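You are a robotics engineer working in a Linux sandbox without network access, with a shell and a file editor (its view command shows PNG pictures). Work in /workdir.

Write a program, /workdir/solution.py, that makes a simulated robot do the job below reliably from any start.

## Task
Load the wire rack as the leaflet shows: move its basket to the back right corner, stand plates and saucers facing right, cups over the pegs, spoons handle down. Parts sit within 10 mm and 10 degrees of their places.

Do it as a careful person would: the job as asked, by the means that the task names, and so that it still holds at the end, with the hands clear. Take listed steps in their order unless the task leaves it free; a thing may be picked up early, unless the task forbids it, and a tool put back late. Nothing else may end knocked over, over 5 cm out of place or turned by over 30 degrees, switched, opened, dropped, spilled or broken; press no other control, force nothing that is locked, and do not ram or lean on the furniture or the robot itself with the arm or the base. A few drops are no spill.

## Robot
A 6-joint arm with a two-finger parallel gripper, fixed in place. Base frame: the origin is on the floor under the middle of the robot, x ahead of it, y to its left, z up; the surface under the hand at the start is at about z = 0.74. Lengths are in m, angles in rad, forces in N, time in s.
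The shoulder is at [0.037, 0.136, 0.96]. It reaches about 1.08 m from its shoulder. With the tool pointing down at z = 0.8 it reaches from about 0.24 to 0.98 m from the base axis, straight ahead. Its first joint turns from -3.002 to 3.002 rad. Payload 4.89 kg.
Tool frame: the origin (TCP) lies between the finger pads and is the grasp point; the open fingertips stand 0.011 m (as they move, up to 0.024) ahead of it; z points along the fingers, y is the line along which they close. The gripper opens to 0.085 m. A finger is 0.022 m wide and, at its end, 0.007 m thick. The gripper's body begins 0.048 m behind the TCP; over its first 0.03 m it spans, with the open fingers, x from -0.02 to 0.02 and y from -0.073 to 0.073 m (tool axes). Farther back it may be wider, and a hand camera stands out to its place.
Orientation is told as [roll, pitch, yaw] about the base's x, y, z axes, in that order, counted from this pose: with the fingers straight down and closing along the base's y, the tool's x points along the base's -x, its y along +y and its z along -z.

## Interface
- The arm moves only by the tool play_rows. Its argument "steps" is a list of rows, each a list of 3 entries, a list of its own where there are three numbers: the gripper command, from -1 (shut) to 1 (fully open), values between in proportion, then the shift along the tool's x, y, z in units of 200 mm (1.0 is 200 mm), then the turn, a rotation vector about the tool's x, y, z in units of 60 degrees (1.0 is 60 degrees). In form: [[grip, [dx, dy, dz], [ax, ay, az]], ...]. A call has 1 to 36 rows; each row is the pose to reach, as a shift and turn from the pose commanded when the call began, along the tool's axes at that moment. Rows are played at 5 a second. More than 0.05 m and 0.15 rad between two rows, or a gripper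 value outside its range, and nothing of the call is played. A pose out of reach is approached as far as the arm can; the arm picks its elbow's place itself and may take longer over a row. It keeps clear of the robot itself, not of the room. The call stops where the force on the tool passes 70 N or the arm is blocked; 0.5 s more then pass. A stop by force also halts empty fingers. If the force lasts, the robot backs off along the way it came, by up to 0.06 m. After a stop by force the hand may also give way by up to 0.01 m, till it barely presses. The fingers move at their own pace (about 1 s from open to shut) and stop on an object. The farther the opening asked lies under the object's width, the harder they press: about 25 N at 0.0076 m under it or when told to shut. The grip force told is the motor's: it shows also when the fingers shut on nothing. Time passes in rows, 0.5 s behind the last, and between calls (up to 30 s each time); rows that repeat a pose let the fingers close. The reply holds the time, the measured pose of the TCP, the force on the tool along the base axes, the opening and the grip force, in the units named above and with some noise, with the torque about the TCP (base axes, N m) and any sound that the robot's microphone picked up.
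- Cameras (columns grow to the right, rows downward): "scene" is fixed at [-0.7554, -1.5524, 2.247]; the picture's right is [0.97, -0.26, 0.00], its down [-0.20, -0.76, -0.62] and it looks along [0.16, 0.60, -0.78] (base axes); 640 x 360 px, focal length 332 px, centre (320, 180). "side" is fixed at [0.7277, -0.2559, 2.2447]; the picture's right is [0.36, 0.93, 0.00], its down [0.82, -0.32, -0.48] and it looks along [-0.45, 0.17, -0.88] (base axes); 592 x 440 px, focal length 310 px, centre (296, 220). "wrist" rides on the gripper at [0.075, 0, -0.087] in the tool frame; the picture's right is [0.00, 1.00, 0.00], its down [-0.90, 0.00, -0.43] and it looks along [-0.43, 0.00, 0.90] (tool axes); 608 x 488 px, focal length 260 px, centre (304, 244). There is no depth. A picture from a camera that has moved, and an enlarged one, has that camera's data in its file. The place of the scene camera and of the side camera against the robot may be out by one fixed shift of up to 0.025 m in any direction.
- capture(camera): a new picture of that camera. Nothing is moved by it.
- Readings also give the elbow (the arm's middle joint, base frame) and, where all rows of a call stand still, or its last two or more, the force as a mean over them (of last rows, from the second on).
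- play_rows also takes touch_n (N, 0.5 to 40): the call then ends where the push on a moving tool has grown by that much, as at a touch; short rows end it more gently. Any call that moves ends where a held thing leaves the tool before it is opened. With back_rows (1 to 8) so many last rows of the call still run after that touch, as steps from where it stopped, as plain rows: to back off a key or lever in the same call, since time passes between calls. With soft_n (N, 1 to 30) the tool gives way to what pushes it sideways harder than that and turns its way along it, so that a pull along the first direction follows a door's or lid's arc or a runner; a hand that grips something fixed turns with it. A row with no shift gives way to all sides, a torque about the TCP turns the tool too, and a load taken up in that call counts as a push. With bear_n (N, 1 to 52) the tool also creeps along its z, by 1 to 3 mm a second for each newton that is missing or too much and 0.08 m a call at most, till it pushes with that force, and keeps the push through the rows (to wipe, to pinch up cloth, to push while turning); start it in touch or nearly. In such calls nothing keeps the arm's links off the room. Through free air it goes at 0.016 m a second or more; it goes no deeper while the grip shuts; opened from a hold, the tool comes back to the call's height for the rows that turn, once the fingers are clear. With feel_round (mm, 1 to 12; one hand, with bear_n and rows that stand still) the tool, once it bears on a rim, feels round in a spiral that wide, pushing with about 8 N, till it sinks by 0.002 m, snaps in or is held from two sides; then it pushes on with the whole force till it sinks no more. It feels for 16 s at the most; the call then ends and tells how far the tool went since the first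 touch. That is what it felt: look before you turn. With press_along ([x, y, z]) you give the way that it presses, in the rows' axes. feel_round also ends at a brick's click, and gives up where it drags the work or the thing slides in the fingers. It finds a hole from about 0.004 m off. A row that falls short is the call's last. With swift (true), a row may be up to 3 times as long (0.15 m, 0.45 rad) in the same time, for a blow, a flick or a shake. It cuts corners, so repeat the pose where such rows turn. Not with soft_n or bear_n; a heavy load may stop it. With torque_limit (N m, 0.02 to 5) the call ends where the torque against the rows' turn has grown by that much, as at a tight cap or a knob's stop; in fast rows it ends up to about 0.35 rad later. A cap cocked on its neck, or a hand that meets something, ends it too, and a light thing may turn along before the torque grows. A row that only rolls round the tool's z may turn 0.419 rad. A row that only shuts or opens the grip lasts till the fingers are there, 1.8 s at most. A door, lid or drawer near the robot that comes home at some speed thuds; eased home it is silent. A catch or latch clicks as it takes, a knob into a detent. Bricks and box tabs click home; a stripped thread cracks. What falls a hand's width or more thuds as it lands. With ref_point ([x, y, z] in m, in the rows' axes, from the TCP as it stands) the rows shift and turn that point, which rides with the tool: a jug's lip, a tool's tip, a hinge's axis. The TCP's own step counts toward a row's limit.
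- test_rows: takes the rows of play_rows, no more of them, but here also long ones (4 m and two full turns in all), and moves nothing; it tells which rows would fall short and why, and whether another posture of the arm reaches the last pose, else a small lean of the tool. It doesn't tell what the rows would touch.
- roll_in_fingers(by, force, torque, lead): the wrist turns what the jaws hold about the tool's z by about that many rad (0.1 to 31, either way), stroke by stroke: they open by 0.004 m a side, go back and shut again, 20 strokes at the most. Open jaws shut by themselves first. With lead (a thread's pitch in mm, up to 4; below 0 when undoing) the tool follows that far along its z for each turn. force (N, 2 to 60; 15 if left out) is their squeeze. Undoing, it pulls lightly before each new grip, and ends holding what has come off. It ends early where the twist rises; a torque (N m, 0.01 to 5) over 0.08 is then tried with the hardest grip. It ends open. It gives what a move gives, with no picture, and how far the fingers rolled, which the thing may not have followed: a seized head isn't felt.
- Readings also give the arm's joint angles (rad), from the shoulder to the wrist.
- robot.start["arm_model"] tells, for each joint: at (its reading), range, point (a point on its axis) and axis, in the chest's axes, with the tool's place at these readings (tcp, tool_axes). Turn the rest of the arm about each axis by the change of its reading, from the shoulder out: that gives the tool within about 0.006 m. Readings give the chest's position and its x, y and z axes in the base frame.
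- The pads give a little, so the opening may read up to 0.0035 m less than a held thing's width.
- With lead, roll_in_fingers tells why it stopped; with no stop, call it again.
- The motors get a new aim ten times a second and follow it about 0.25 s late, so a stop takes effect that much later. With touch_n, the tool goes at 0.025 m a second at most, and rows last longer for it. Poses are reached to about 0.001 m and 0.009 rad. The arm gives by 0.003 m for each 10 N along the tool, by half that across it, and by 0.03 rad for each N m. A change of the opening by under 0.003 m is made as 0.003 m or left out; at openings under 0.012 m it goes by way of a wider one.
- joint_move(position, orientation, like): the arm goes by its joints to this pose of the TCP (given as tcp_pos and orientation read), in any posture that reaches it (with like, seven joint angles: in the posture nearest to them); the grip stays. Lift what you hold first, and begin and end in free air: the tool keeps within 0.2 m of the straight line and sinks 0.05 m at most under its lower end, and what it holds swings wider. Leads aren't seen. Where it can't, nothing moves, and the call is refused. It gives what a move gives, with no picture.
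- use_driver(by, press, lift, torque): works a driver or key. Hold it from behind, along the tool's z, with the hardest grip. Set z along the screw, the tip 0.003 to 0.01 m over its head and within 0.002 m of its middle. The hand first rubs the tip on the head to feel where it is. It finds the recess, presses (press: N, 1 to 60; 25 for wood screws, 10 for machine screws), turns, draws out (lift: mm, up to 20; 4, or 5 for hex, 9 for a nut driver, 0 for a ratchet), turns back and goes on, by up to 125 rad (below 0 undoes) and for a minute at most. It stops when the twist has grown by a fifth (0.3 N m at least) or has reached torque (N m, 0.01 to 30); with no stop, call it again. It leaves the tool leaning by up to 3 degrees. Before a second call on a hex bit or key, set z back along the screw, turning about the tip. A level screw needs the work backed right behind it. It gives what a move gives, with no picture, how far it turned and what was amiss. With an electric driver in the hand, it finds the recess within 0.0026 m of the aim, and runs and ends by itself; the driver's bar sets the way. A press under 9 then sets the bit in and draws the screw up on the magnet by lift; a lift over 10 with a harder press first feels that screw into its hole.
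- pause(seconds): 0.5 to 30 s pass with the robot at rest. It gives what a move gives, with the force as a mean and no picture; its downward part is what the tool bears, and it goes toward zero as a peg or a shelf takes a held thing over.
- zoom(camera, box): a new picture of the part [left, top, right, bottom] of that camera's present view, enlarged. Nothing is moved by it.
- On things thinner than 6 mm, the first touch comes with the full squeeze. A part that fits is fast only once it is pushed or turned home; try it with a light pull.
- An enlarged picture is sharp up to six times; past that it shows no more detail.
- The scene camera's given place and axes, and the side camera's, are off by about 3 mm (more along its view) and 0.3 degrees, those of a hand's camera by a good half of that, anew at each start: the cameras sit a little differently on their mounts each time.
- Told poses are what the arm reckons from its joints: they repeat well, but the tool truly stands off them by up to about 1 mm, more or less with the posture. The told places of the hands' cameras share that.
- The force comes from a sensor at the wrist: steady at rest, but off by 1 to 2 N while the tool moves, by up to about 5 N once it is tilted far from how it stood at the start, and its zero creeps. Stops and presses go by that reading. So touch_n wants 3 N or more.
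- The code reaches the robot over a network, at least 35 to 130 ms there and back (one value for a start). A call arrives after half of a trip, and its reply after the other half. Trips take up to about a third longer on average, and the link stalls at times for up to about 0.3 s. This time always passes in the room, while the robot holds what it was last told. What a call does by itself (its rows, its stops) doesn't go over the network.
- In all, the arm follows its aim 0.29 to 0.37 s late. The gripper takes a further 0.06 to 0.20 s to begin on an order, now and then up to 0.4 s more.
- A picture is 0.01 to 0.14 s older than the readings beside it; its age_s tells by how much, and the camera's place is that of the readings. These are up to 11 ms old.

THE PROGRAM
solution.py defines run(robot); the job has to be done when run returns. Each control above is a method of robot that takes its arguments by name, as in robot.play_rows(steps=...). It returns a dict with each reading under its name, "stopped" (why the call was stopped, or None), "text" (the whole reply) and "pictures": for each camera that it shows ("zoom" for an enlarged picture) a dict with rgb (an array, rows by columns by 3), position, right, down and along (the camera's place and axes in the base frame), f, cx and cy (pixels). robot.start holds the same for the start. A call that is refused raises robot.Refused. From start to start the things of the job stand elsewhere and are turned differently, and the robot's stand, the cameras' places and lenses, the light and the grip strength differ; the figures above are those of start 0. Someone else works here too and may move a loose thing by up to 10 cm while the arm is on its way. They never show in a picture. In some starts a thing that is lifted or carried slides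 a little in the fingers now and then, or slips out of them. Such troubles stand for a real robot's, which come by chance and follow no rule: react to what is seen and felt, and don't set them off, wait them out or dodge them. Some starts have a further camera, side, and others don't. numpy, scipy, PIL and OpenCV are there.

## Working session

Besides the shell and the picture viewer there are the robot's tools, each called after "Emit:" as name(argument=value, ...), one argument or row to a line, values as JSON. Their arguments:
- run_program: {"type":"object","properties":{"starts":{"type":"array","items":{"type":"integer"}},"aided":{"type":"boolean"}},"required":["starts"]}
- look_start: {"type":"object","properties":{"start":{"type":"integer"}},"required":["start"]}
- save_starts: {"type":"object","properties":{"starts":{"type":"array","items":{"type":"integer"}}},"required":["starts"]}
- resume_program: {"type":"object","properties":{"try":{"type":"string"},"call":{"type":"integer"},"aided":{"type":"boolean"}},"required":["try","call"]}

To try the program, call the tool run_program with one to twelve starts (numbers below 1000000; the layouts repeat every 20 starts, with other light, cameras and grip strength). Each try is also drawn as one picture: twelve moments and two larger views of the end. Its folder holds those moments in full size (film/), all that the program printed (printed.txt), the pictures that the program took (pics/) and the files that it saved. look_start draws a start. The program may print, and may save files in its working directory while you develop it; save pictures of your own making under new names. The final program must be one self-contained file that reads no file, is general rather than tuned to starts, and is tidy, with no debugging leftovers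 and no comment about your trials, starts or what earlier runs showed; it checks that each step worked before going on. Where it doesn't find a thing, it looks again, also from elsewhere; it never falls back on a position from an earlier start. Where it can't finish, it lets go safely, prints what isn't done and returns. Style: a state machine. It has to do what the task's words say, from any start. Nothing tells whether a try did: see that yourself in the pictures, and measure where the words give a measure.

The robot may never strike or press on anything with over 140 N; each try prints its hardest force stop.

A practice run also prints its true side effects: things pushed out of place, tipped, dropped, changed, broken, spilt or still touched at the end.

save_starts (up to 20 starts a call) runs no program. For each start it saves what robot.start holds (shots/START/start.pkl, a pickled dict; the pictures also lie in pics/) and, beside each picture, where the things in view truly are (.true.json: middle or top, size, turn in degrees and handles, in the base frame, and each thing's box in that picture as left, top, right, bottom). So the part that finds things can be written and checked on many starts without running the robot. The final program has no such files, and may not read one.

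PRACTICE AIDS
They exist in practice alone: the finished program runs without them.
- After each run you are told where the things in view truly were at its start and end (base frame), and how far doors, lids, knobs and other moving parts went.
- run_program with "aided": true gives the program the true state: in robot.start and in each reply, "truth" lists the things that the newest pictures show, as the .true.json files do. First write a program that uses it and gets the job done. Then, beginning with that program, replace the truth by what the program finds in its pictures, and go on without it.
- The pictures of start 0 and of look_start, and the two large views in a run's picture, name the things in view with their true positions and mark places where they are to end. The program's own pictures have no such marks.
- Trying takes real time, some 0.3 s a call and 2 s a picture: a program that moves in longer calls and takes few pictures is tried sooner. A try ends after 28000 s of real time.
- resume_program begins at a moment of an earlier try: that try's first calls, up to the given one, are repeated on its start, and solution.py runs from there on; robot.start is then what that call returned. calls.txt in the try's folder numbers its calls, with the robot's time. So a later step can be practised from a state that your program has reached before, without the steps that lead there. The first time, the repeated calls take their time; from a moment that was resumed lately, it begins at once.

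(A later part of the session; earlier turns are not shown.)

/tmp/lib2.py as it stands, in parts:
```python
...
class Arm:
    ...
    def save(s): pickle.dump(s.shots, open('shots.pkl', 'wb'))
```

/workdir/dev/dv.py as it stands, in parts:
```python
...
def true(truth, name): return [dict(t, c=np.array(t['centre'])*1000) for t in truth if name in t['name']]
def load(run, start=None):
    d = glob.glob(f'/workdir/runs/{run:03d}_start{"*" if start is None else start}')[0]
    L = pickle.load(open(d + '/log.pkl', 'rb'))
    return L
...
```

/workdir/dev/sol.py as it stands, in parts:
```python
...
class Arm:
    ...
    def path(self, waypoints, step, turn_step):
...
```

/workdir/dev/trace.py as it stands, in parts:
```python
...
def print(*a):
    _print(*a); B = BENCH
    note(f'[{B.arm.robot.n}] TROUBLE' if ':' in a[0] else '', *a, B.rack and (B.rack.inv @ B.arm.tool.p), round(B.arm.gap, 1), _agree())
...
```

Emit:
run_program(
  starts=[110,111,112,113,114,115,116,117,118,119],
)

```text
start 110: the program ran to its end; ended at 1205 s after 740 calls; force stops 0; side effects: none; picture: runs/031_start110/film.png
truly, at the start (base frame, m): slotted basket middle [0.53, 0.242, 0.844], turned -90.0 degrees; tea plate middle [0.558, 0.446, 0.845], turned -90.0 degrees; tea plate middle [0.558, 0.584, 0.845], turned -90.0 degrees; tea plate middle [0.558, 0.481, 0.845], turned -90.0 degrees; small saucer middle [0.558, 0.409, 0.835], turned -90.0 degrees; small saucer middle [0.558, 0.547, 0.835], turned -90.0 degrees; small saucer middle [0.558, 0.512, 0.835], turned -90.0 degrees; demitasse cup middle [0.618, -0.08, 0.792], turned -90.0 degrees; coffee spoon middle [0.502, -0.052, 0.773], turned 0.0 degrees; demitasse cup middle [0.618, -0.18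, 0.792], turned -90.0 degrees; coffee spoon middle [0.502, -0.105, 0.773], turned 0.0 degrees; demitasse cup middle [0.706, -0.08, 0.792], turned -90.0 degrees; coffee spoon middle [0.502, -0.158, 0.773], turned 0.0 degrees; demitasse cup middle [0.706, -0.18, 0.792], turned -90.0 degrees; coffee spoon middle [0.502, -0.211, 0.773], turned 0.0 degrees; small wire rack middle [0.585, 0.185, 0.814], turned -90.0 degrees
truly, at the end (base frame, m): slotted basket middle [0.69, 0.1, 0.844], turned -89.0 degrees; tea plate middle [0.53, 0.33, 0.859], turned -90.0 degrees; tea plate middle [0.53, 0.269, 0.86], turned -78.0 degrees; tea plate middle [0.53, 0.299, 0.859], turned -88.0 degrees; small saucer middle [0.53, 0.236, 0.849], turned -101.0 degrees; small saucer middle [0.53, 0.174, 0.849], turned -92.0 degrees; small saucer middle [0.53, 0.205, 0.849], turned -87.0 degrees; demitasse cup middle [0.675, 0.312, 0.812], turned 135.0 degrees; coffee spoon middle [0.693, 0.165, 0.852], turned 0.0 degrees; demitasse cup middle [0.593, 0.059, 0.812], turned -15.0 degrees; coffee spoon middle [0.695, 0.033, 0.852], turned 1.0 degrees; demitasse cup middle [0.673, 0.22, 0.812], turned 45.0 degrees; coffee spoon middle [0.694, 0.127, 0.852], turned 1.0 degrees; demitasse cup middle [0.502, 0.058, 0.812], turned -46.0 degrees; coffee spoon middle [0.695, 0.07, 0.852], turned 1.0 degrees; small wire rack middle [0.585, 0.185, 0.814], turned -90.0 degrees
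The rack is loaded.

start 111: the program ran to its end; ended at 1070 s after 654 calls; force stops 0; side effects: none; picture: runs/031_start111/film.png
truly, at the start (base frame, m): slotted basket middle [0.58, 0.292, 0.844], turned -90.0 degrees; tea plate middle [0.608, 0.496, 0.845], turned -90.0 degrees; tea plate middle [0.608, 0.634, 0.845], turned -90.0 degrees; tea plate middle [0.608, 0.531, 0.845], turned -90.0 degrees; small saucer middle [0.608, 0.459, 0.835], turned -90.0 degrees; small saucer middle [0.608, 0.597, 0.835], turned -90.0 degrees; small saucer middle [0.608, 0.562, 0.835], turned -90.0 degrees; demitasse cup middle [0.668, -0.03, 0.792], turned -90.0 degrees; coffee spoon middle [0.552, -0.002, 0.773], turned 0.0 degrees; demitasse cup middle [0.668, -0.13, 0.792], turned -90.0 degrees; coffee spoon middle [0.551, -0.055, 0.773], turned 0.0 degrees; demitasse cup middle [0.756, -0.03, 0.792], turned -90.0 degrees; coffee spoon middle [0.551, -0.108, 0.773], turned 0.0 degrees; demitasse cup middle [0.756, -0.13, 0.792], turned -90.0 degrees; coffee spoon middle [0.551, -0.161, 0.773], turned 0.0 degrees; small wire rack middle [0.635, 0.235, 0.814], turned -90.0 degrees
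truly, at the end (base frame, m): slotted basket middle [0.739, 0.151, 0.844], turned -90.0 degrees; tea plate middle [0.58, 0.381, 0.859], turned -90.0 degrees; tea plate middle [0.58, 0.318, 0.859], turned -85.0 degrees; tea plate middle [0.58, 0.35, 0.86], turned -88.0 degrees; small saucer middle [0.58, 0.284, 0.848], turned -95.0 degrees; small saucer middle [0.58, 0.224, 0.849], turned -88.0 degrees; small saucer middle [0.58, 0.255, 0.849], turned -92.0 degrees; demitasse cup middle [0.723, 0.362, 0.812], turned 180.0 degrees; coffee spoon middle [0.744, 0.216, 0.852], turned 1.0 degrees; demitasse cup middle [0.643, 0.109, 0.812], turned -30.0 degrees; coffee spoon middle [0.744, 0.084, 0.852], turned 1.0 degrees; demitasse cup middle [0.722, 0.271, 0.812], turned -90.0 degrees; coffee spoon middle [0.744, 0.18, 0.852], turned 0.0 degrees; demitasse cup middle [0.553, 0.108, 0.812], turned -46.0 degrees; coffee spoon middle [0.744, 0.122, 0.852], turned 1.0 degrees; small wire rack middle [0.635, 0.235, 0.814], turned -90.0 degrees
The rack is loaded.

start 112: the program ran to its end; ended at 1143 s after 745 calls; force stops 0; side effects: none; picture: runs/031_start112/film.png
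truly, at the start (base frame, m): slotted basket middle [0.53, 0.192, 0.844], turned -90.0 degrees; tea plate middle [0.558, 0.396, 0.845], turned -90.0 degrees; tea plate middle [0.558, 0.534, 0.845], turned -90.0 degrees; tea plate middle [0.558, 0.431, 0.845], turned -90.0 degrees; small saucer middle [0.558, 0.359, 0.835], turned -90.0 degrees; small saucer middle [0.558, 0.497, 0.835], turned -90.0 degrees; small saucer middle [0.558, 0.462, 0.835], turned -90.0 degrees; demitasse cup middle [0.618, -0.13, 0.792], turned -90.0 degrees; coffee spoon middle [0.502, -0.102, 0.773], turned 0.0 degrees; demitasse cup middle [0.618, -0.23, 0.792], turned -90.0 degrees; coffee spoon middle [0.501, -0.155, 0.773], turned 0.0 degrees; demitasse cup middle [0.706, -0.13, 0.792], turned -90.0 degrees; coffee spoon middle [0.501, -0.208, 0.773], turned 0.0 degrees; demitasse cup middle [0.706, -0.23, 0.792], turned -90.0 degrees; coffee spoon middle [0.501, -0.261, 0.773], turned 0.0 degrees; small wire rack middle [0.585, 0.135, 0.814], turned -90.0 degrees
truly, at the end (base frame, m): slotted basket middle [0.688, 0.051, 0.844], turned -89.0 degrees; tea plate middle [0.53, 0.28, 0.859], turned -93.0 degrees; tea plate middle [0.53, 0.219, 0.86], turned -94.0 degrees; tea plate middle [0.53, 0.25, 0.859], turned -89.0 degrees; small saucer middle [0.53, 0.184, 0.848], turned -96.0 degrees; small saucer middle [0.53, 0.123, 0.849], turned -94.0 degrees; small saucer middle [0.53, 0.154, 0.849], turned -91.0 degrees; demitasse cup middle [0.672, 0.26, 0.812], turned 0.0 degrees; coffee spoon middle [0.692, 0.116, 0.852], turned 2.0 degrees; demitasse cup middle [0.593, 0.011, 0.812], turned 180.0 degrees; coffee spoon middle [0.693, -0.013, 0.852], turned 0.0 degrees;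 demitasse cup middle [0.673, 0.17, 0.812], turned 75.0 degrees; coffee spoon middle [0.692, 0.079, 0.852], turned 0.0 degrees; demitasse cup middle [0.502, 0.008, 0.812], turned -45.0 degrees; coffee spoon middle [0.693, 0.02, 0.852], turned -26.0 degrees; small wire rack middle [0.585, 0.135, 0.814], turned -90.0 degrees
The rack is loaded.

start 113: the program ran to its end; ended at 1059 s after 662 calls; force stops 0; side effects: none; picture: runs/031_start113/film.png
truly, at the start (base frame, m): slotted basket middle [0.58, 0.142, 0.844], turned -90.0 degrees; tea plate middle [0.608, 0.346, 0.845], turned -90.0 degrees; tea plate middle [0.608, 0.484, 0.845], turned -90.0 degrees; tea plate middle [0.608, 0.381, 0.845], turned -90.0 degrees; small saucer middle [0.608, 0.309, 0.835], turned -90.0 degrees; small saucer middle [0.608, 0.447, 0.835], turned -90.0 degrees; small saucer middle [0.608, 0.412, 0.835], turned -90.0 degrees; demitasse cup middle [0.668, -0.18, 0.792], turned -90.0 degrees; coffee spoon middle [0.552, -0.152, 0.773], turned 0.0 degrees; demitasse cup middle [0.668, -0.28, 0.792], turned -90.0 degrees; coffee spoon middle [0.552, -0.205, 0.773], turned 0.0 degrees; demitasse cup middle [0.756, -0.18, 0.792], turned -90.0 degrees; coffee spoon middle [0.552, -0.258, 0.773], turned 0.0 degrees; demitasse cup middle [0.756, -0.28, 0.792], turned -90.0 degrees; coffee spoon middle [0.552, -0.311, 0.773], turned 0.0 degrees
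truly, at the end (base frame, m): slotted basket middle [0.739, -0.001, 0.844], turned -90.0 degrees; tea plate middle [0.58, 0.231, 0.859], turned -93.0 degrees; tea plate middle [0.58, 0.169, 0.859], turned -91.0 degrees; tea plate middle [0.58, 0.2, 0.859], turned -86.0 degrees; small saucer middle [0.58, 0.135, 0.848], turned -97.0 degrees; small saucer middle [0.58, 0.074, 0.849], turned -96.0 degrees; small saucer middle [0.58, 0.104, 0.848], turned -99.0 degrees; demitasse cup middle [0.723, 0.211, 0.812], turned 135.0 degrees; coffee spoon middle [0.743, 0.064, 0.852], turned 1.0 degrees; demitasse cup middle [0.643, -0.041, 0.812], turned -180.0 degrees; coffee spoon middle [0.743, -0.067, 0.852], turned 0.0 degrees; demitasse cup middle [0.723, 0.121, 0.812], turned -83.0 degrees; coffee spoon middle [0.743, 0.027, 0.852], turned -1.0 degrees; demitasse cup middle [0.553, -0.041, 0.812], turned 135.0 degrees; coffee spoon middle [0.743, -0.029, 0.852], turned 1.0 degrees; small wire rack middle [0.635, 0.085, 0.814], turned -90.0 degrees
cup 2: it is no longer where it was seen
The rack is loaded.

start 114: the program ran to its end; ended at 1036 s after 651 calls; force stops 0; side effects: none; picture: runs/031_start114/film.png
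truly, at the start (base frame, m): slotted basket middle [0.48, 0.242, 0.844], turned -90.0 degrees; tea plate middle [0.508, 0.446, 0.845], turned -90.0 degrees; tea plate middle [0.508, 0.584, 0.845], turned -90.0 degrees; tea plate middle [0.508, 0.481, 0.845], turned -90.0 degrees; small saucer middle [0.508, 0.409, 0.835], turned -90.0 degrees; small saucer middle [0.508, 0.547, 0.835], turned -90.0 degrees; small saucer middle [0.508, 0.512, 0.835], turned -90.0 degrees; demitasse cup middle [0.568, -0.08, 0.792], turned -90.0 degrees; coffee spoon middle [0.452, -0.052, 0.773], turned 0.0 degrees; demitasse cup middle [0.568, -0.18, 0.792], turned -90.0 degrees; coffee spoon middle [0.452, -0.105, 0.773], turned 0.0 degrees; demitasse cup middle [0.656, -0.08, 0.792], turned -90.0 degrees; coffee spoon middle [0.452, -0.158, 0.773], turned 0.0 degrees; demitasse cup middle [0.656, -0.18, 0.792], turned -90.0 degrees; coffee spoon middle [0.452, -0.211, 0.773], turned 0.0 degrees
truly, at the end (base frame, m): slotted basket middle [0.64, 0.1, 0.844], turned -90.0 degrees; tea plate middle [0.48, 0.33, 0.859], turned -86.0 degrees; tea plate middle [0.48, 0.268, 0.859], turned -89.0 degrees; tea plate middle [0.48, 0.299, 0.859], turned -86.0 degrees; small saucer middle [0.48, 0.236, 0.849], turned -96.0 degrees; small saucer middle [0.48, 0.174, 0.849], turned -84.0 degrees; small saucer middle [0.48, 0.205, 0.849], turned -91.0 degrees; demitasse cup middle [0.622, 0.31, 0.812], turned 0.0 degrees; coffee spoon middle [0.644, 0.165, 0.852], turned 0.0 degrees; demitasse cup middle [0.543, 0.06, 0.812], turned 180.0 degrees; coffee spoon middle [0.644, 0.032, 0.852], turned 0.0 degrees; demitasse cup middle [0.624, 0.221, 0.812], turned 75.0 degrees; coffee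 spoon middle [0.644, 0.127, 0.852], turned -1.0 degrees; demitasse cup middle [0.452, 0.058, 0.812], turned -45.0 degrees; coffee spoon middle [0.644, 0.072, 0.852], turned 0.0 degrees; small wire rack middle [0.535, 0.185, 0.814], turned -90.0 degrees
The rack is loaded.

start 115: the program ran to its end; ended at 1046 s after 654 calls; force stops 0; side effects: none; picture: runs/031_start115/film.png
truly, at the start (base frame, m): slotted basket middle [0.68, 0.192, 0.844], turned -90.0 degrees; tea plate middle [0.708, 0.396, 0.845], turned -90.0 degrees; tea plate middle [0.708, 0.534, 0.845], turned -90.0 degrees; tea plate middle [0.708, 0.431, 0.845], turned -90.0 degrees; small saucer middle [0.708, 0.359, 0.835], turned -90.0 degrees; small saucer middle [0.708, 0.497, 0.835], turned -90.0 degrees; small saucer middle [0.708, 0.462, 0.835], turned -90.0 degrees; demitasse cup middle [0.768, -0.13, 0.792], turned -90.0 degrees; coffee spoon middle [0.652, -0.102, 0.773], turned 0.0 degrees; demitasse cup middle [0.768, -0.23, 0.792], turned -90.0 degrees; coffee spoon middle [0.651, -0.155, 0.773], turned 0.0 degrees; demitasse cup middle [0.856, -0.13, 0.792], turned -90.0 degrees; coffee spoon middle [0.651, -0.208, 0.773], turned 0.0 degrees; demitasse cup middle [0.856, -0.23, 0.792], turned -90.0 degrees; coffee spoon middle [0.651, -0.261, 0.773], turned 0.0 degrees; small wire rack middle [0.735, 0.135, 0.814], turned -90.0 degrees
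truly, at the end (base frame, m): slotted basket middle [0.839, 0.05, 0.844], turned -90.0 degrees; tea plate middle [0.68, 0.28, 0.859], turned -87.0 degrees; tea plate middle [0.68, 0.218, 0.859], turned -86.0 degrees; tea plate middle [0.68, 0.249, 0.859], turned -89.0 degrees; small saucer middle [0.68, 0.186, 0.849], turned -98.0 degrees; small saucer middle [0.68, 0.123, 0.849], turned -90.0 degrees; small saucer middle [0.68, 0.154, 0.848], turned -90.0 degrees; demitasse cup middle [0.822, 0.26, 0.812], turned 0.0 degrees; coffee spoon middle [0.843, 0.116, 0.852], turned 0.0 degrees; demitasse cup middle [0.743, 0.01, 0.812], turned -180.0 degrees; coffee spoon middle [0.843, -0.018, 0.852], turned 0.0 degrees; demitasse cup middle [0.823, 0.171, 0.812], turned -90.0 degrees; coffee spoon middle [0.844, 0.076, 0.852], turned 0.0 degrees; demitasse cup middle [0.652, 0.009, 0.812], turned -46.0 degrees; coffee spoon middle [0.843, 0.021, 0.852], turned -1.0 degrees; small wire rack middle [0.735, 0.135, 0.814], turned -90.0 degrees
The rack is loaded.

start 116: the program ran to its end; ended at 1191 s after 742 calls; force stops 0; side effects: none; picture: runs/031_start116/film.png
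truly, at the start (base frame, m): slotted basket middle [0.53, 0.242, 0.844], turned -90.0 degrees; tea plate middle [0.558, 0.446, 0.845], turned -90.0 degrees; tea plate middle [0.558, 0.584, 0.845], turned -90.0 degrees; tea plate middle [0.558, 0.481, 0.845], turned -90.0 degrees; small saucer middle [0.558, 0.409, 0.835], turned -90.0 degrees; small saucer middle [0.558, 0.547, 0.835], turned -90.0 degrees; small saucer middle [0.558, 0.512, 0.835], turned -90.0 degrees; demitasse cup middle [0.618, -0.08, 0.792], turned -90.0 degrees; coffee spoon middle [0.502, -0.052, 0.773], turned 0.0 degrees; demitasse cup middle [0.618, -0.18, 0.792], turned -90.0 degrees; coffee spoon middle [0.501, -0.105, 0.773], turned 0.0 degrees; demitasse cup middle [0.706, -0.08, 0.792], turned -90.0 degrees; coffee spoon middle [0.501, -0.158, 0.773], turned 0.0 degrees; demitasse cup middle [0.706, -0.18, 0.792], turned -90.0 degrees; coffee spoon middle [0.501, -0.211, 0.773], turned 0.0 degrees; small wire rack middle [0.585, 0.185, 0.814], turned -90.0 degrees
truly, at the end (base frame, m): slotted basket middle [0.69, 0.1, 0.844], turned -90.0 degrees; tea plate middle [0.53, 0.33, 0.859], turned -89.0 degrees; tea plate middle [0.53, 0.269, 0.86], turned -83.0 degrees; tea plate middle [0.53, 0.299, 0.859], turned -84.0 degrees; small saucer middle [0.53, 0.235, 0.849], turned -90.0 degrees; small saucer middle [0.53, 0.174, 0.849], turned -90.0 degrees; small saucer middle [0.53, 0.204, 0.848], turned -92.0 degrees; demitasse cup middle [0.673, 0.31, 0.812], turned 0.0 degrees; coffee spoon middle [0.694, 0.166, 0.852], turned 1.0 degrees; demitasse cup middle [0.592, 0.058, 0.812], turned -30.0 degrees; coffee spoon middle [0.694, 0.034, 0.852], turned 0.0 degrees; demitasse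 cup middle [0.674, 0.221, 0.812], turned -135.0 degrees; coffee spoon middle [0.694, 0.131, 0.852], turned 1.0 degrees; demitasse cup middle [0.503, 0.058, 0.812], turned -45.0 degrees; coffee spoon middle [0.694, 0.071, 0.852], turned 1.0 degrees; small wire rack middle [0.585, 0.185, 0.814], turned -90.0 degrees
The rack is loaded.

start 117: the program ran to its end; ended at 1248 s after 826 calls; force stops 0; side effects: none; picture: runs/031_start117/film.png
truly, at the start (base frame, m): slotted basket middle [0.53, 0.192, 0.844], turned -90.0 degrees; tea plate middle [0.558, 0.396, 0.845], turned -90.0 degrees; tea plate middle [0.558, 0.534, 0.845], turned -90.0 degrees; tea plate middle [0.558, 0.431, 0.845], turned -90.0 degrees; small saucer middle [0.558, 0.359, 0.835], turned -90.0 degrees; small saucer middle [0.558, 0.497, 0.835], turned -90.0 degrees; small saucer middle [0.558, 0.462, 0.835], turned -90.0 degrees; demitasse cup middle [0.618, -0.13, 0.792], turned -90.0 degrees; coffee spoon middle [0.502, -0.102, 0.773], turned 0.0 degrees; demitasse cup middle [0.618, -0.23, 0.792], turned -90.0 degrees; coffee spoon middle [0.501, -0.155, 0.773], turned 0.0 degrees; demitasse cup middle [0.706, -0.13, 0.792], turned -90.0 degrees; coffee spoon middle [0.501, -0.208, 0.773], turned 0.0 degrees; demitasse cup middle [0.706, -0.23, 0.792], turned -90.0 degrees; coffee spoon middle [0.501, -0.261, 0.773], turned 0.0 degrees; small wire rack middle [0.585, 0.135, 0.814], turned -90.0 degrees
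truly, at the end (base frame, m): slotted basket middle [0.688, 0.05, 0.844], turned -90.0 degrees; tea plate middle [0.53, 0.281, 0.859], turned -90.0 degrees; tea plate middle [0.53, 0.218, 0.859], turned -87.0 degrees; tea plate middle [0.53, 0.25, 0.86], turned -89.0 degrees; small saucer middle [0.53, 0.184, 0.848], turned -95.0 degrees; small saucer middle [0.53, 0.122, 0.848], turned -90.0 degrees; small saucer middle [0.53, 0.155, 0.849], turned -94.0 degrees; demitasse cup middle [0.673, 0.261, 0.812], turned -1.0 degrees; coffee spoon middle [0.693, 0.115, 0.852], turned 1.0 degrees; demitasse cup middle [0.593, 0.008, 0.812], turned -15.0 degrees; coffee spoon middle [0.692, -0.014, 0.852], turned 0.0 degrees; demitasse cup middle [0.673, 0.171, 0.812], turned -104.0 degrees; coffee spoon middle [0.692, 0.079, 0.852], turned -1.0 degrees; demitasse cup middle [0.501, 0.007, 0.812], turned -45.0 degrees; coffee spoon middle [0.692, 0.022, 0.852], turned 0.0 degrees; small wire rack middle [0.585, 0.135, 0.814], turned -90.0 degrees
The rack is loaded.

start 118: the program ran to its end; ended at 1036 s after 646 calls; force stops 0; side effects: none; picture: runs/031_start118/film.png
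truly, at the start (base frame, m): slotted basket middle [0.58, 0.242, 0.844], turned -90.0 degrees; tea plate middle [0.608, 0.446, 0.845], turned -90.0 degrees; tea plate middle [0.608, 0.584, 0.845], turned -90.0 degrees; tea plate middle [0.608, 0.481, 0.845], turned -90.0 degrees; small saucer middle [0.608, 0.409, 0.835], turned -90.0 degrees; small saucer middle [0.608, 0.547, 0.835], turned -90.0 degrees; demitasse cup middle [0.668, -0.08, 0.792], turned -90.0 degrees; coffee spoon middle [0.552, -0.052, 0.773], turned 0.0 degrees; demitasse cup middle [0.668, -0.18, 0.792], turned -90.0 degrees; coffee spoon middle [0.551, -0.105, 0.773], turned 0.0 degrees; demitasse cup middle [0.756, -0.08, 0.792], turned -90.0 degrees; coffee spoon middle [0.551, -0.158, 0.773], turned 0.0 degrees; demitasse cup middle [0.756, -0.18, 0.792], turned -90.0 degrees; coffee spoon middle [0.551, -0.211, 0.773], turned 0.0 degrees
truly, at the end (base frame, m): slotted basket middle [0.739, 0.1, 0.844], turned -90.0 degrees; tea plate middle [0.58, 0.331, 0.86], turned -99.0 degrees; tea plate middle [0.58, 0.268, 0.859], turned -89.0 degrees; tea plate middle [0.58, 0.3, 0.86], turned -88.0 degrees; small saucer middle [0.58, 0.235, 0.849], turned -98.0 degrees; small saucer middle [0.58, 0.173, 0.849], turned -92.0 degrees; small saucer middle [0.58, 0.204, 0.849], turned -94.0 degrees; demitasse cup middle [0.723, 0.311, 0.812], turned 0.0 degrees; coffee spoon middle [0.744, 0.167, 0.852], turned 1.0 degrees; demitasse cup middle [0.643, 0.06, 0.812], turned -179.0 degrees; coffee spoon middle [0.744, 0.032, 0.852], turned 1.0 degrees; demitasse cup middle [0.723, 0.221, 0.812], turned -104.0 degrees; coffee spoon middle [0.744, 0.128, 0.852], turned 0.0 degrees; demitasse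 cup middle [0.553, 0.058, 0.812], turned -45.0 degrees; coffee spoon middle [0.744, 0.071, 0.852], turned 0.0 degrees; small wire rack middle [0.635, 0.185, 0.814], turned -90.0 degrees
The rack is loaded.

start 119: the program ran to its end; ended at 1065 s after 664 calls; force stops 0; side effects: none; picture: runs/031_start119/film.png
truly, at the start (base frame, m): slotted basket middle [0.63, 0.142, 0.844], turned -90.0 degrees; tea plate middle [0.658, 0.346, 0.845], turned -90.0 degrees; tea plate middle [0.658, 0.484, 0.845], turned -90.0 degrees; tea plate middle [0.658, 0.381, 0.845], turned -90.0 degrees; small saucer middle [0.658, 0.309, 0.835], turned -90.0 degrees; small saucer middle [0.658, 0.447, 0.835], turned -90.0 degrees; small saucer middle [0.658, 0.412, 0.835], turned -90.0 degrees; demitasse cup middle [0.718, -0.18, 0.792], turned -90.0 degrees; coffee spoon middle [0.602, -0.152, 0.773], turned 0.0 degrees; demitasse cup middle [0.718, -0.28, 0.792], turned -90.0 degrees; coffee spoon middle [0.602, -0.205, 0.773], turned 0.0 degrees; demitasse cup middle [0.806, -0.18, 0.792], turned -90.0 degrees; coffee spoon middle [0.602, -0.258, 0.773], turned 0.0 degrees; demitasse cup middle [0.806, -0.28, 0.792], turned -90.0 degrees; coffee spoon middle [0.602, -0.311, 0.773], turned 0.0 degrees; small wire rack middle [0.685, 0.085, 0.814], turned -90.0 degrees
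truly, at the end (base frame, m): slotted basket middle [0.789, 0.0, 0.844], turned -90.0 degrees; tea plate middle [0.63, 0.231, 0.86], turned -92.0 degrees; tea plate middle [0.63, 0.169, 0.859], turned -85.0 degrees; tea plate middle [0.63, 0.2, 0.859], turned -83.0 degrees; small saucer middle [0.63, 0.135, 0.849], turned -96.0 degrees; small saucer middle [0.63, 0.074, 0.849], turned -84.0 degrees; small saucer middle [0.63, 0.105, 0.849], turned -87.0 degrees; demitasse cup middle [0.771, 0.122, 0.812], turned -46.0 degrees; coffee spoon middle [0.794, 0.066, 0.852], turned 1.0 degrees; demitasse cup middle [0.693, -0.041, 0.812], turned -180.0 degrees; coffee spoon middle [0.793, -0.069, 0.852], turned 0.0 degrees; demitasse cup middle [0.773, 0.211, 0.812], turned -90.0 degrees; coffee spoon middle [0.793, 0.027, 0.852], turned 0.0 degrees; demitasse cup middle [0.603, -0.04, 0.812], turned 135.0 degrees; coffee spoon middle [0.793, -0.029, 0.852], turned 0.0 degrees; small wire rack middle [0.685, 0.085, 0.814], turned -90.0 degrees
cup 1: it is no longer where it was seen
The rack is loaded.
```

View /workdir/runs/031_start112/film.png

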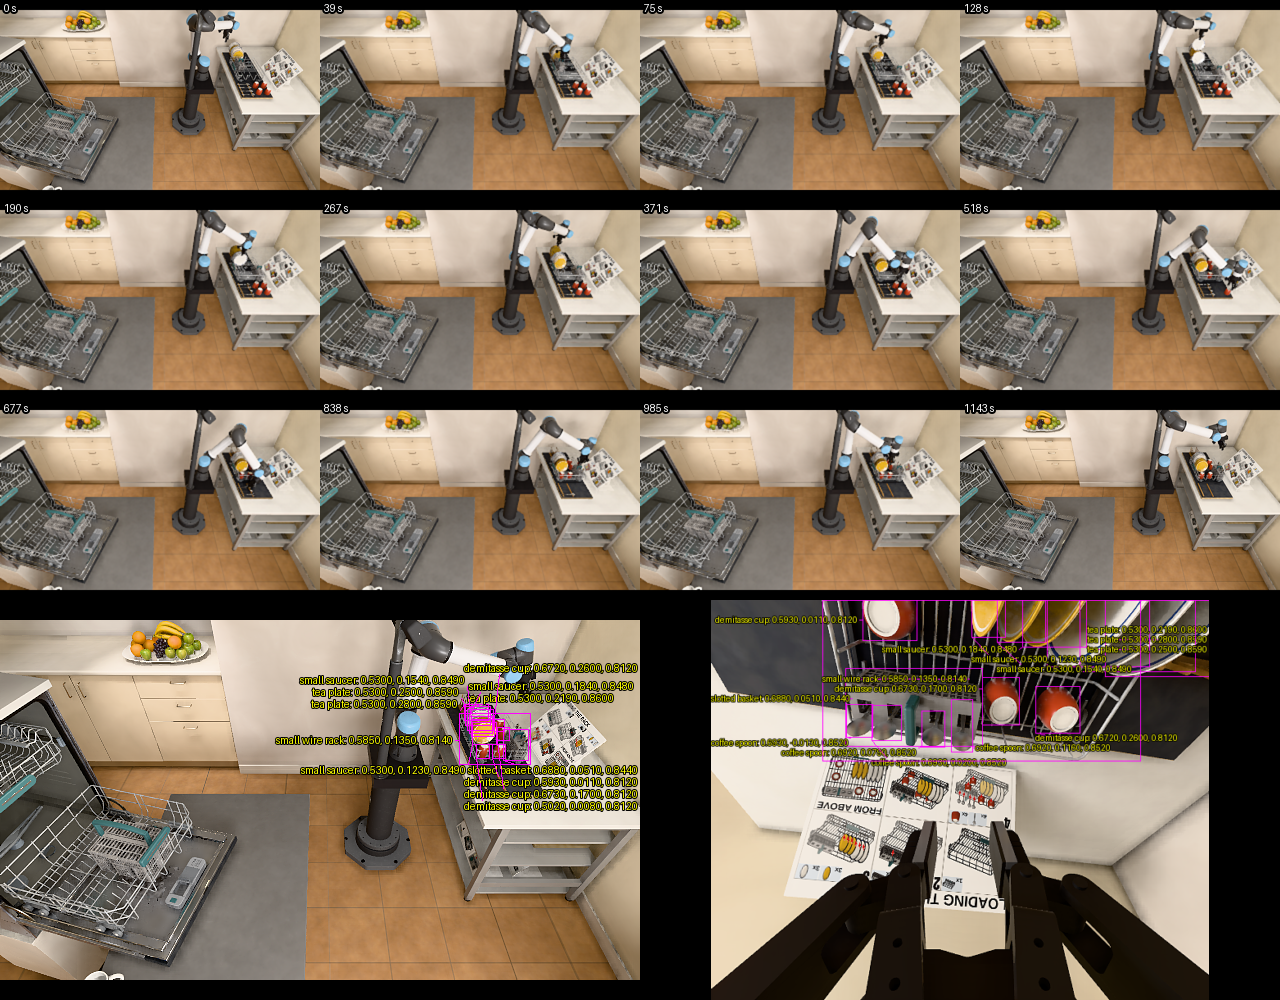

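```bash
cd /workdir && ls runs/031_start112 runs/031_start112/film && ls start0 start0/pics && python3 - <<'E'
import json
t=json.load(open('start0/pics/000_side.true.json')) if __import__('os').path.exists('start0/pics/000_side.true.json') else None
print(json.dumps(t)[:3000] if t else None)
E
```

```text
runs/031_start112:
calls.txt
film
film.png
pics
printed.txt
solution.py

runs/031_start112/film:
00_0s.png
01_39s.png
02_75s.png
03_128s.png
04_190s.png
05_267s.png
06_371s.png
07_518s.png
08_677s.png
09_838s.png
10_985s.png
11_1143s.png
start0:
pics

start0/pics:
000_scene.json
000_scene.png
000_side.json
000_side.png
000_wrist.json
000_wrist.png
None
```

```bash
cd /workdir && cat > /tmp/m31.py <<'E'
import numpy as np
# true end positions (mm) as reported: rack; basket; plates; saucers; cups; spoons
D={
110:((585,185),[(690,100)],[(530,330),(530,269),(530,299)],[(530,236),(530,174),(530,205)],[(675,312),(593,59),(673,220),(502,58)],[(693,165),(695,33),(694,127),(695,70)]),
111:((635,235),[(739,151)],[(580,381),(580,318),(580,350)],[(580,284),(580,224),(580,255)],[(723,362),(643,109),(722,271),(553,108)],[(744,216),(744,84),(744,180),(744,122)]),
112:((585,135),[(688,51)],[(530,280),(530,219),(530,250)],[(530,184),(530,123),(530,154)],[(672,260),(593,11),(673,170),(502,8)],[(692,116),(693,-13),(692,79),(693,20)]),
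113:((635,85),[(739,-1)],[(580,231),(580,169),(580,200)],[(580,135),(580,74),(580,104)],[(723,211),(643,-41),(723,121),(553,-41)],[(743,64),(743,-67),(743,27),(743,-29)]),
114:((535,185),[(640,100)],[(480,330),(480,268),(480,299)],[(480,236),(480,174),(480,205)],[(622,310),(543,60),(624,221),(452,58)],[(644,165),(644,32),(644,127),(644,72)]),
115:((735,135),[(839,50)],[(680,280),(680,218),(680,249)],[(680,186),(680,123),(680,154)],[(822,260),(743,10),(823,171),(652,9)],[(843,116),(843,-18),(844,76),(843,21)]),
116:((585,185),[(690,100)],[(530,330),(530,269),(530,299)],[(530,235),(530,174),(530,204)],[(673,310),(592,58),(674,221),(503,58)],[(694,166),(694,34),(694,131),(694,71)]),
117:((585,135),[(688,50)],[(530,281),(530,218),(530,250)],[(530,184),(530,122),(530,155)],[(673,261),(593,8),(673,171),(501,7)],[(693,115),(692,-14),(692,79),(692,22)]),
118:((635,185),[(739,100)],[(580,331),(580,268),(580,300)],[(580,235),(580,173),(580,204)],[(723,311),(643,60),(723,221),(553,58)],[(744,167),(744,32),(744,128),(744,71)]),
119:((685,85),[(789,0)],[(630,231),(630,169),(630,200)],[(630,135),(630,74),(630,105)],[(771,122),(693,-41),(773,211),(603,-40)],[(794,66),(793,-69),(793,27),(793,-29)]),
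}
T=148.4-31*np.arange(7)
G=[[(104,-85)],[(-58,T[k]-3.5) for k in range(3)],[(-58,T[k+3]-6) for k in range(3)],[(85,126),(85,36),(5,-126),(-85,-126)],[(104,-85+h) for h in (66,28,-28,-66)]]
print('start basket plates saucers cups spoons  (worst mm from the place)')
for s,(r,*kinds) in D.items():
    o=np.array(r)+(3,0)
    out=[]
    for k,g in zip(kinds,G):
        d=np.linalg.norm((np.array(k)-o)[:,None]-np.array(g)[None],axis=2)
        assert len(set(d.argmin(1)))==len(g)
        out.append(round(float(d.min(1).max()),1))
    print(s,out)
E
python3 /tmp/m31.py; head -5 runs/031_start117/calls.txt | cut -c1-200; ls runs/031_start117/pics | tail -12; cmp solution.py runs/031_start117/solution.py && echo same
```

```text
start basket plates saucers cups spoons  (worst mm from the place)
110 [2.0, 1.1, 1.6, 2.2, 3.6]
111 [3.2, 1.1, 1.6, 1.0, 2.8]
112 [4.1, 1.1, 0.6, 2.0, 3.2]
113 [3.2, 1.1, 1.6, 0.0, 2.2]
114 [2.0, 0.1, 1.6, 1.4, 2.8]
115 [3.0, 0.1, 1.6, 1.4, 2.8]
116 [2.0, 1.1, 1.6, 1.4, 3.6]
117 [4.0, 1.1, 1.6, 2.8, 2.0]
118 [3.0, 1.1, 0.6, 1.0, 2.8]
119 [3.0, 1.1, 1.6, 2.2, 3.2]
1 1.3 s play_rows
2 3.0 s play_rows
3 3.0 s capture
4 8.0 s play_rows
5 8.1 s capture
875_zoom.json
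875_zoom.png
877_zoom.json
877_zoom.png
879_zoom.json
879_zoom.png
881_zoom.json
881_zoom.png
883_zoom.json
883_zoom.png
885_zoom.json
885_zoom.png
same
```

```bash
cd /workdir && python3 - <<'E'
from PIL import Image, ImageDraw
import glob
rows=[]
for s in (110,112,116,117):
    f=sorted(glob.glob(f'runs/031_start{s}/pics/*_zoom.png'), key=lambda p:int(p.split('/')[-1].split('_')[0]))
    rows.append((s,f[-12:]))
W,H=200,160
im=Image.new('RGB',(W*6,H*8))
for r,(s,fs) in enumerate(rows):
    for k,p in enumerate(fs):
        t=Image.open(p).convert('RGB').resize((W,H)); ImageDraw.Draw(t).text((2,2),f'{s} {p.split("/")[-1][:-9]}',fill=(255,255,0))
        im.paste(t,(W*(k%6),H*(2*r+k//6)))
im.save('/tmp/ends31.png')
E
for s in 110 111 112 116 117; do echo $s $(grep -c pause runs/031_start$s/calls.txt) $(grep -c zoom runs/031_start$s/calls.txt) $(grep -c capture runs/031_start$s/calls.txt); done
```

```text
110 69 164 38
111 66 133 36
112 71 164 38
116 70 164 38
117 72 195 40
```

View /tmp/ends31.png

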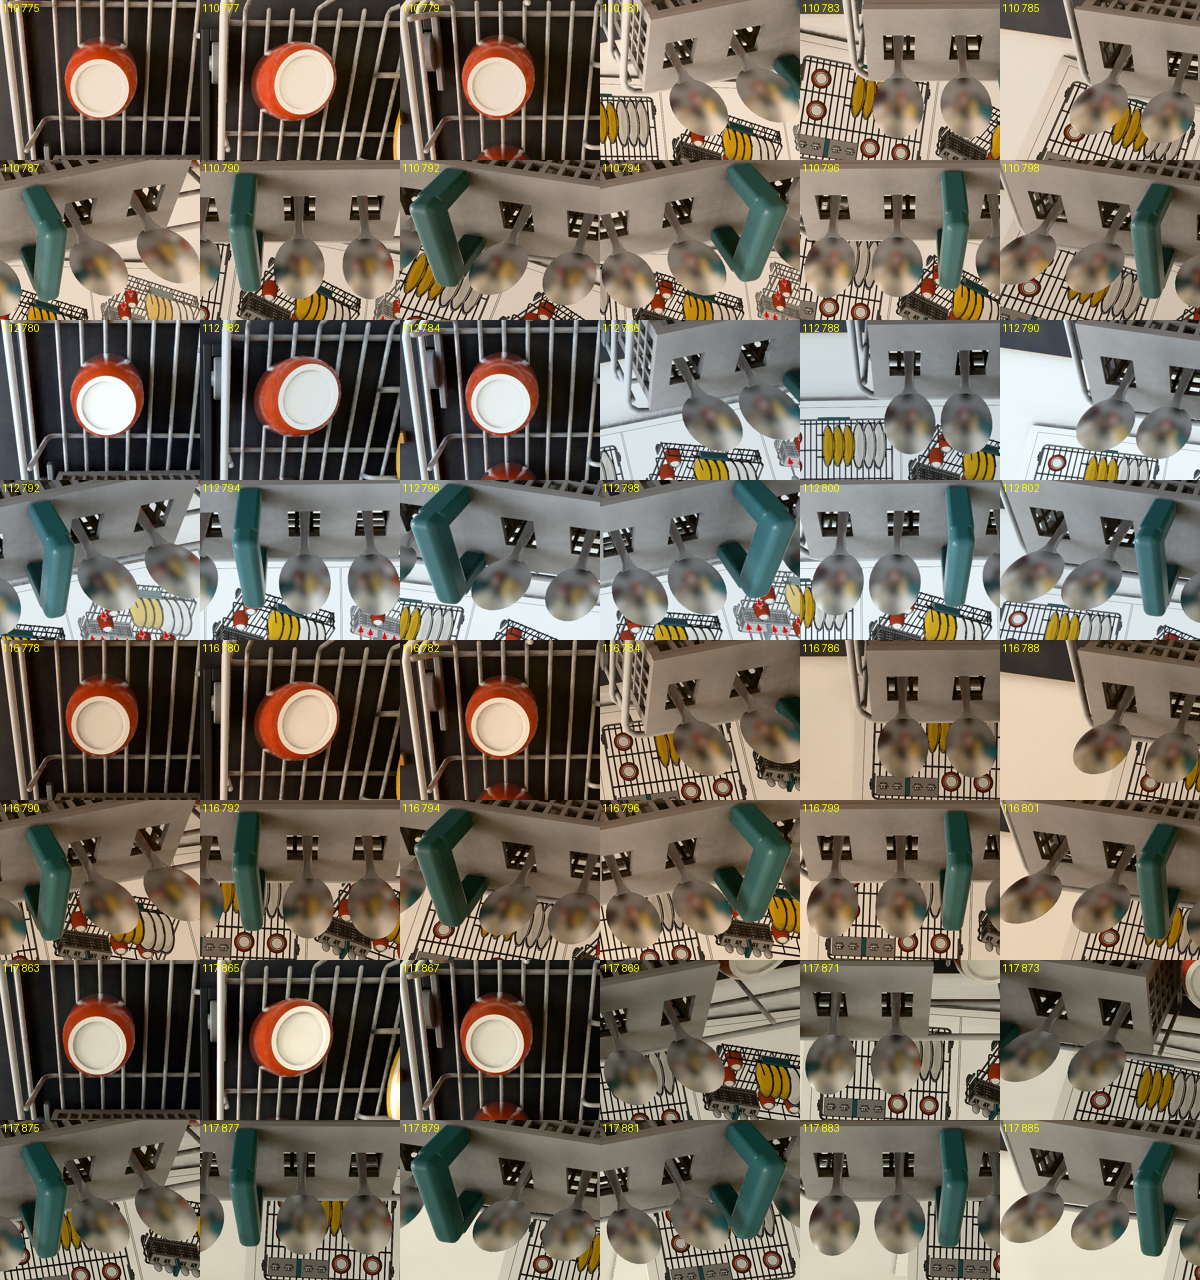

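```bash
cd /workdir && python3 - <<'E'
from PIL import Image, ImageDraw
import glob, json, numpy as np
racks={110:(588,185),112:(588,135),116:(588,185),117:(588,135)}
rows=[]
for s,o in racks.items():
    f=sorted(glob.glob(f'runs/031_start{s}/pics/*_zoom.json'), key=lambda p:int(p.split('/')[-1].split('_')[0]))
    seq=[]
    for p in f:
        c=json.load(open(p)); pos=np.array(c['position'])*1000-(*o,762)
        for k,h in enumerate((66,28,-28,-66)):
            if np.linalg.norm(pos-(104-170,-85+h,101+40+165))<14: seq.append((int(p.split('/')[-1].split('_')[0]),k+1,p))
    print(s,[(a,b) for a,b,_ in seq])
    rows.append((s,seq))
W,H=200,160
n=9
im=Image.new('RGB',(W*n//1,H*8))
for r,(s,seq) in enumerate(rows):
    for k,(a,b,p) in enumerate(seq[:18]):
        t=Image.open(p[:-4]+'png').convert('RGB').resize((W,H)); ImageDraw.Draw(t).text((2,2),f'{s} pic{a} spoon{b}',fill=(255,255,0))
        im.paste(t,(W*(k%n),H*(2*r+k//n)))
im.save('/tmp/redo31.png')
E
```

```text
110 [(426, 1), (454, 1), (486, 4), (515, 4), (547, 2), (575, 2), (607, 3), (637, 3), (693, 1), (727, 1), (783, 4), (790, 2), (796, 3)]
112 [(432, 1), (461, 1), (493, 4), (521, 4), (554, 2), (582, 2), (614, 3), (642, 3), (698, 1), (732, 1), (788, 4), (794, 2), (800, 3)]
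116 [(430, 1), (459, 1), (491, 4), (519, 4), (552, 2), (580, 2), (612, 3), (640, 3), (696, 1), (730, 1), (786, 4), (792, 2), (799, 3)]
117 [(425, 1), (454, 1), (486, 4), (515, 4), (547, 2), (575, 2), (607, 3), (635, 3), (691, 1), (725, 1), (781, 4), (815, 4), (871, 1), (877, 2), (883, 3)]
```

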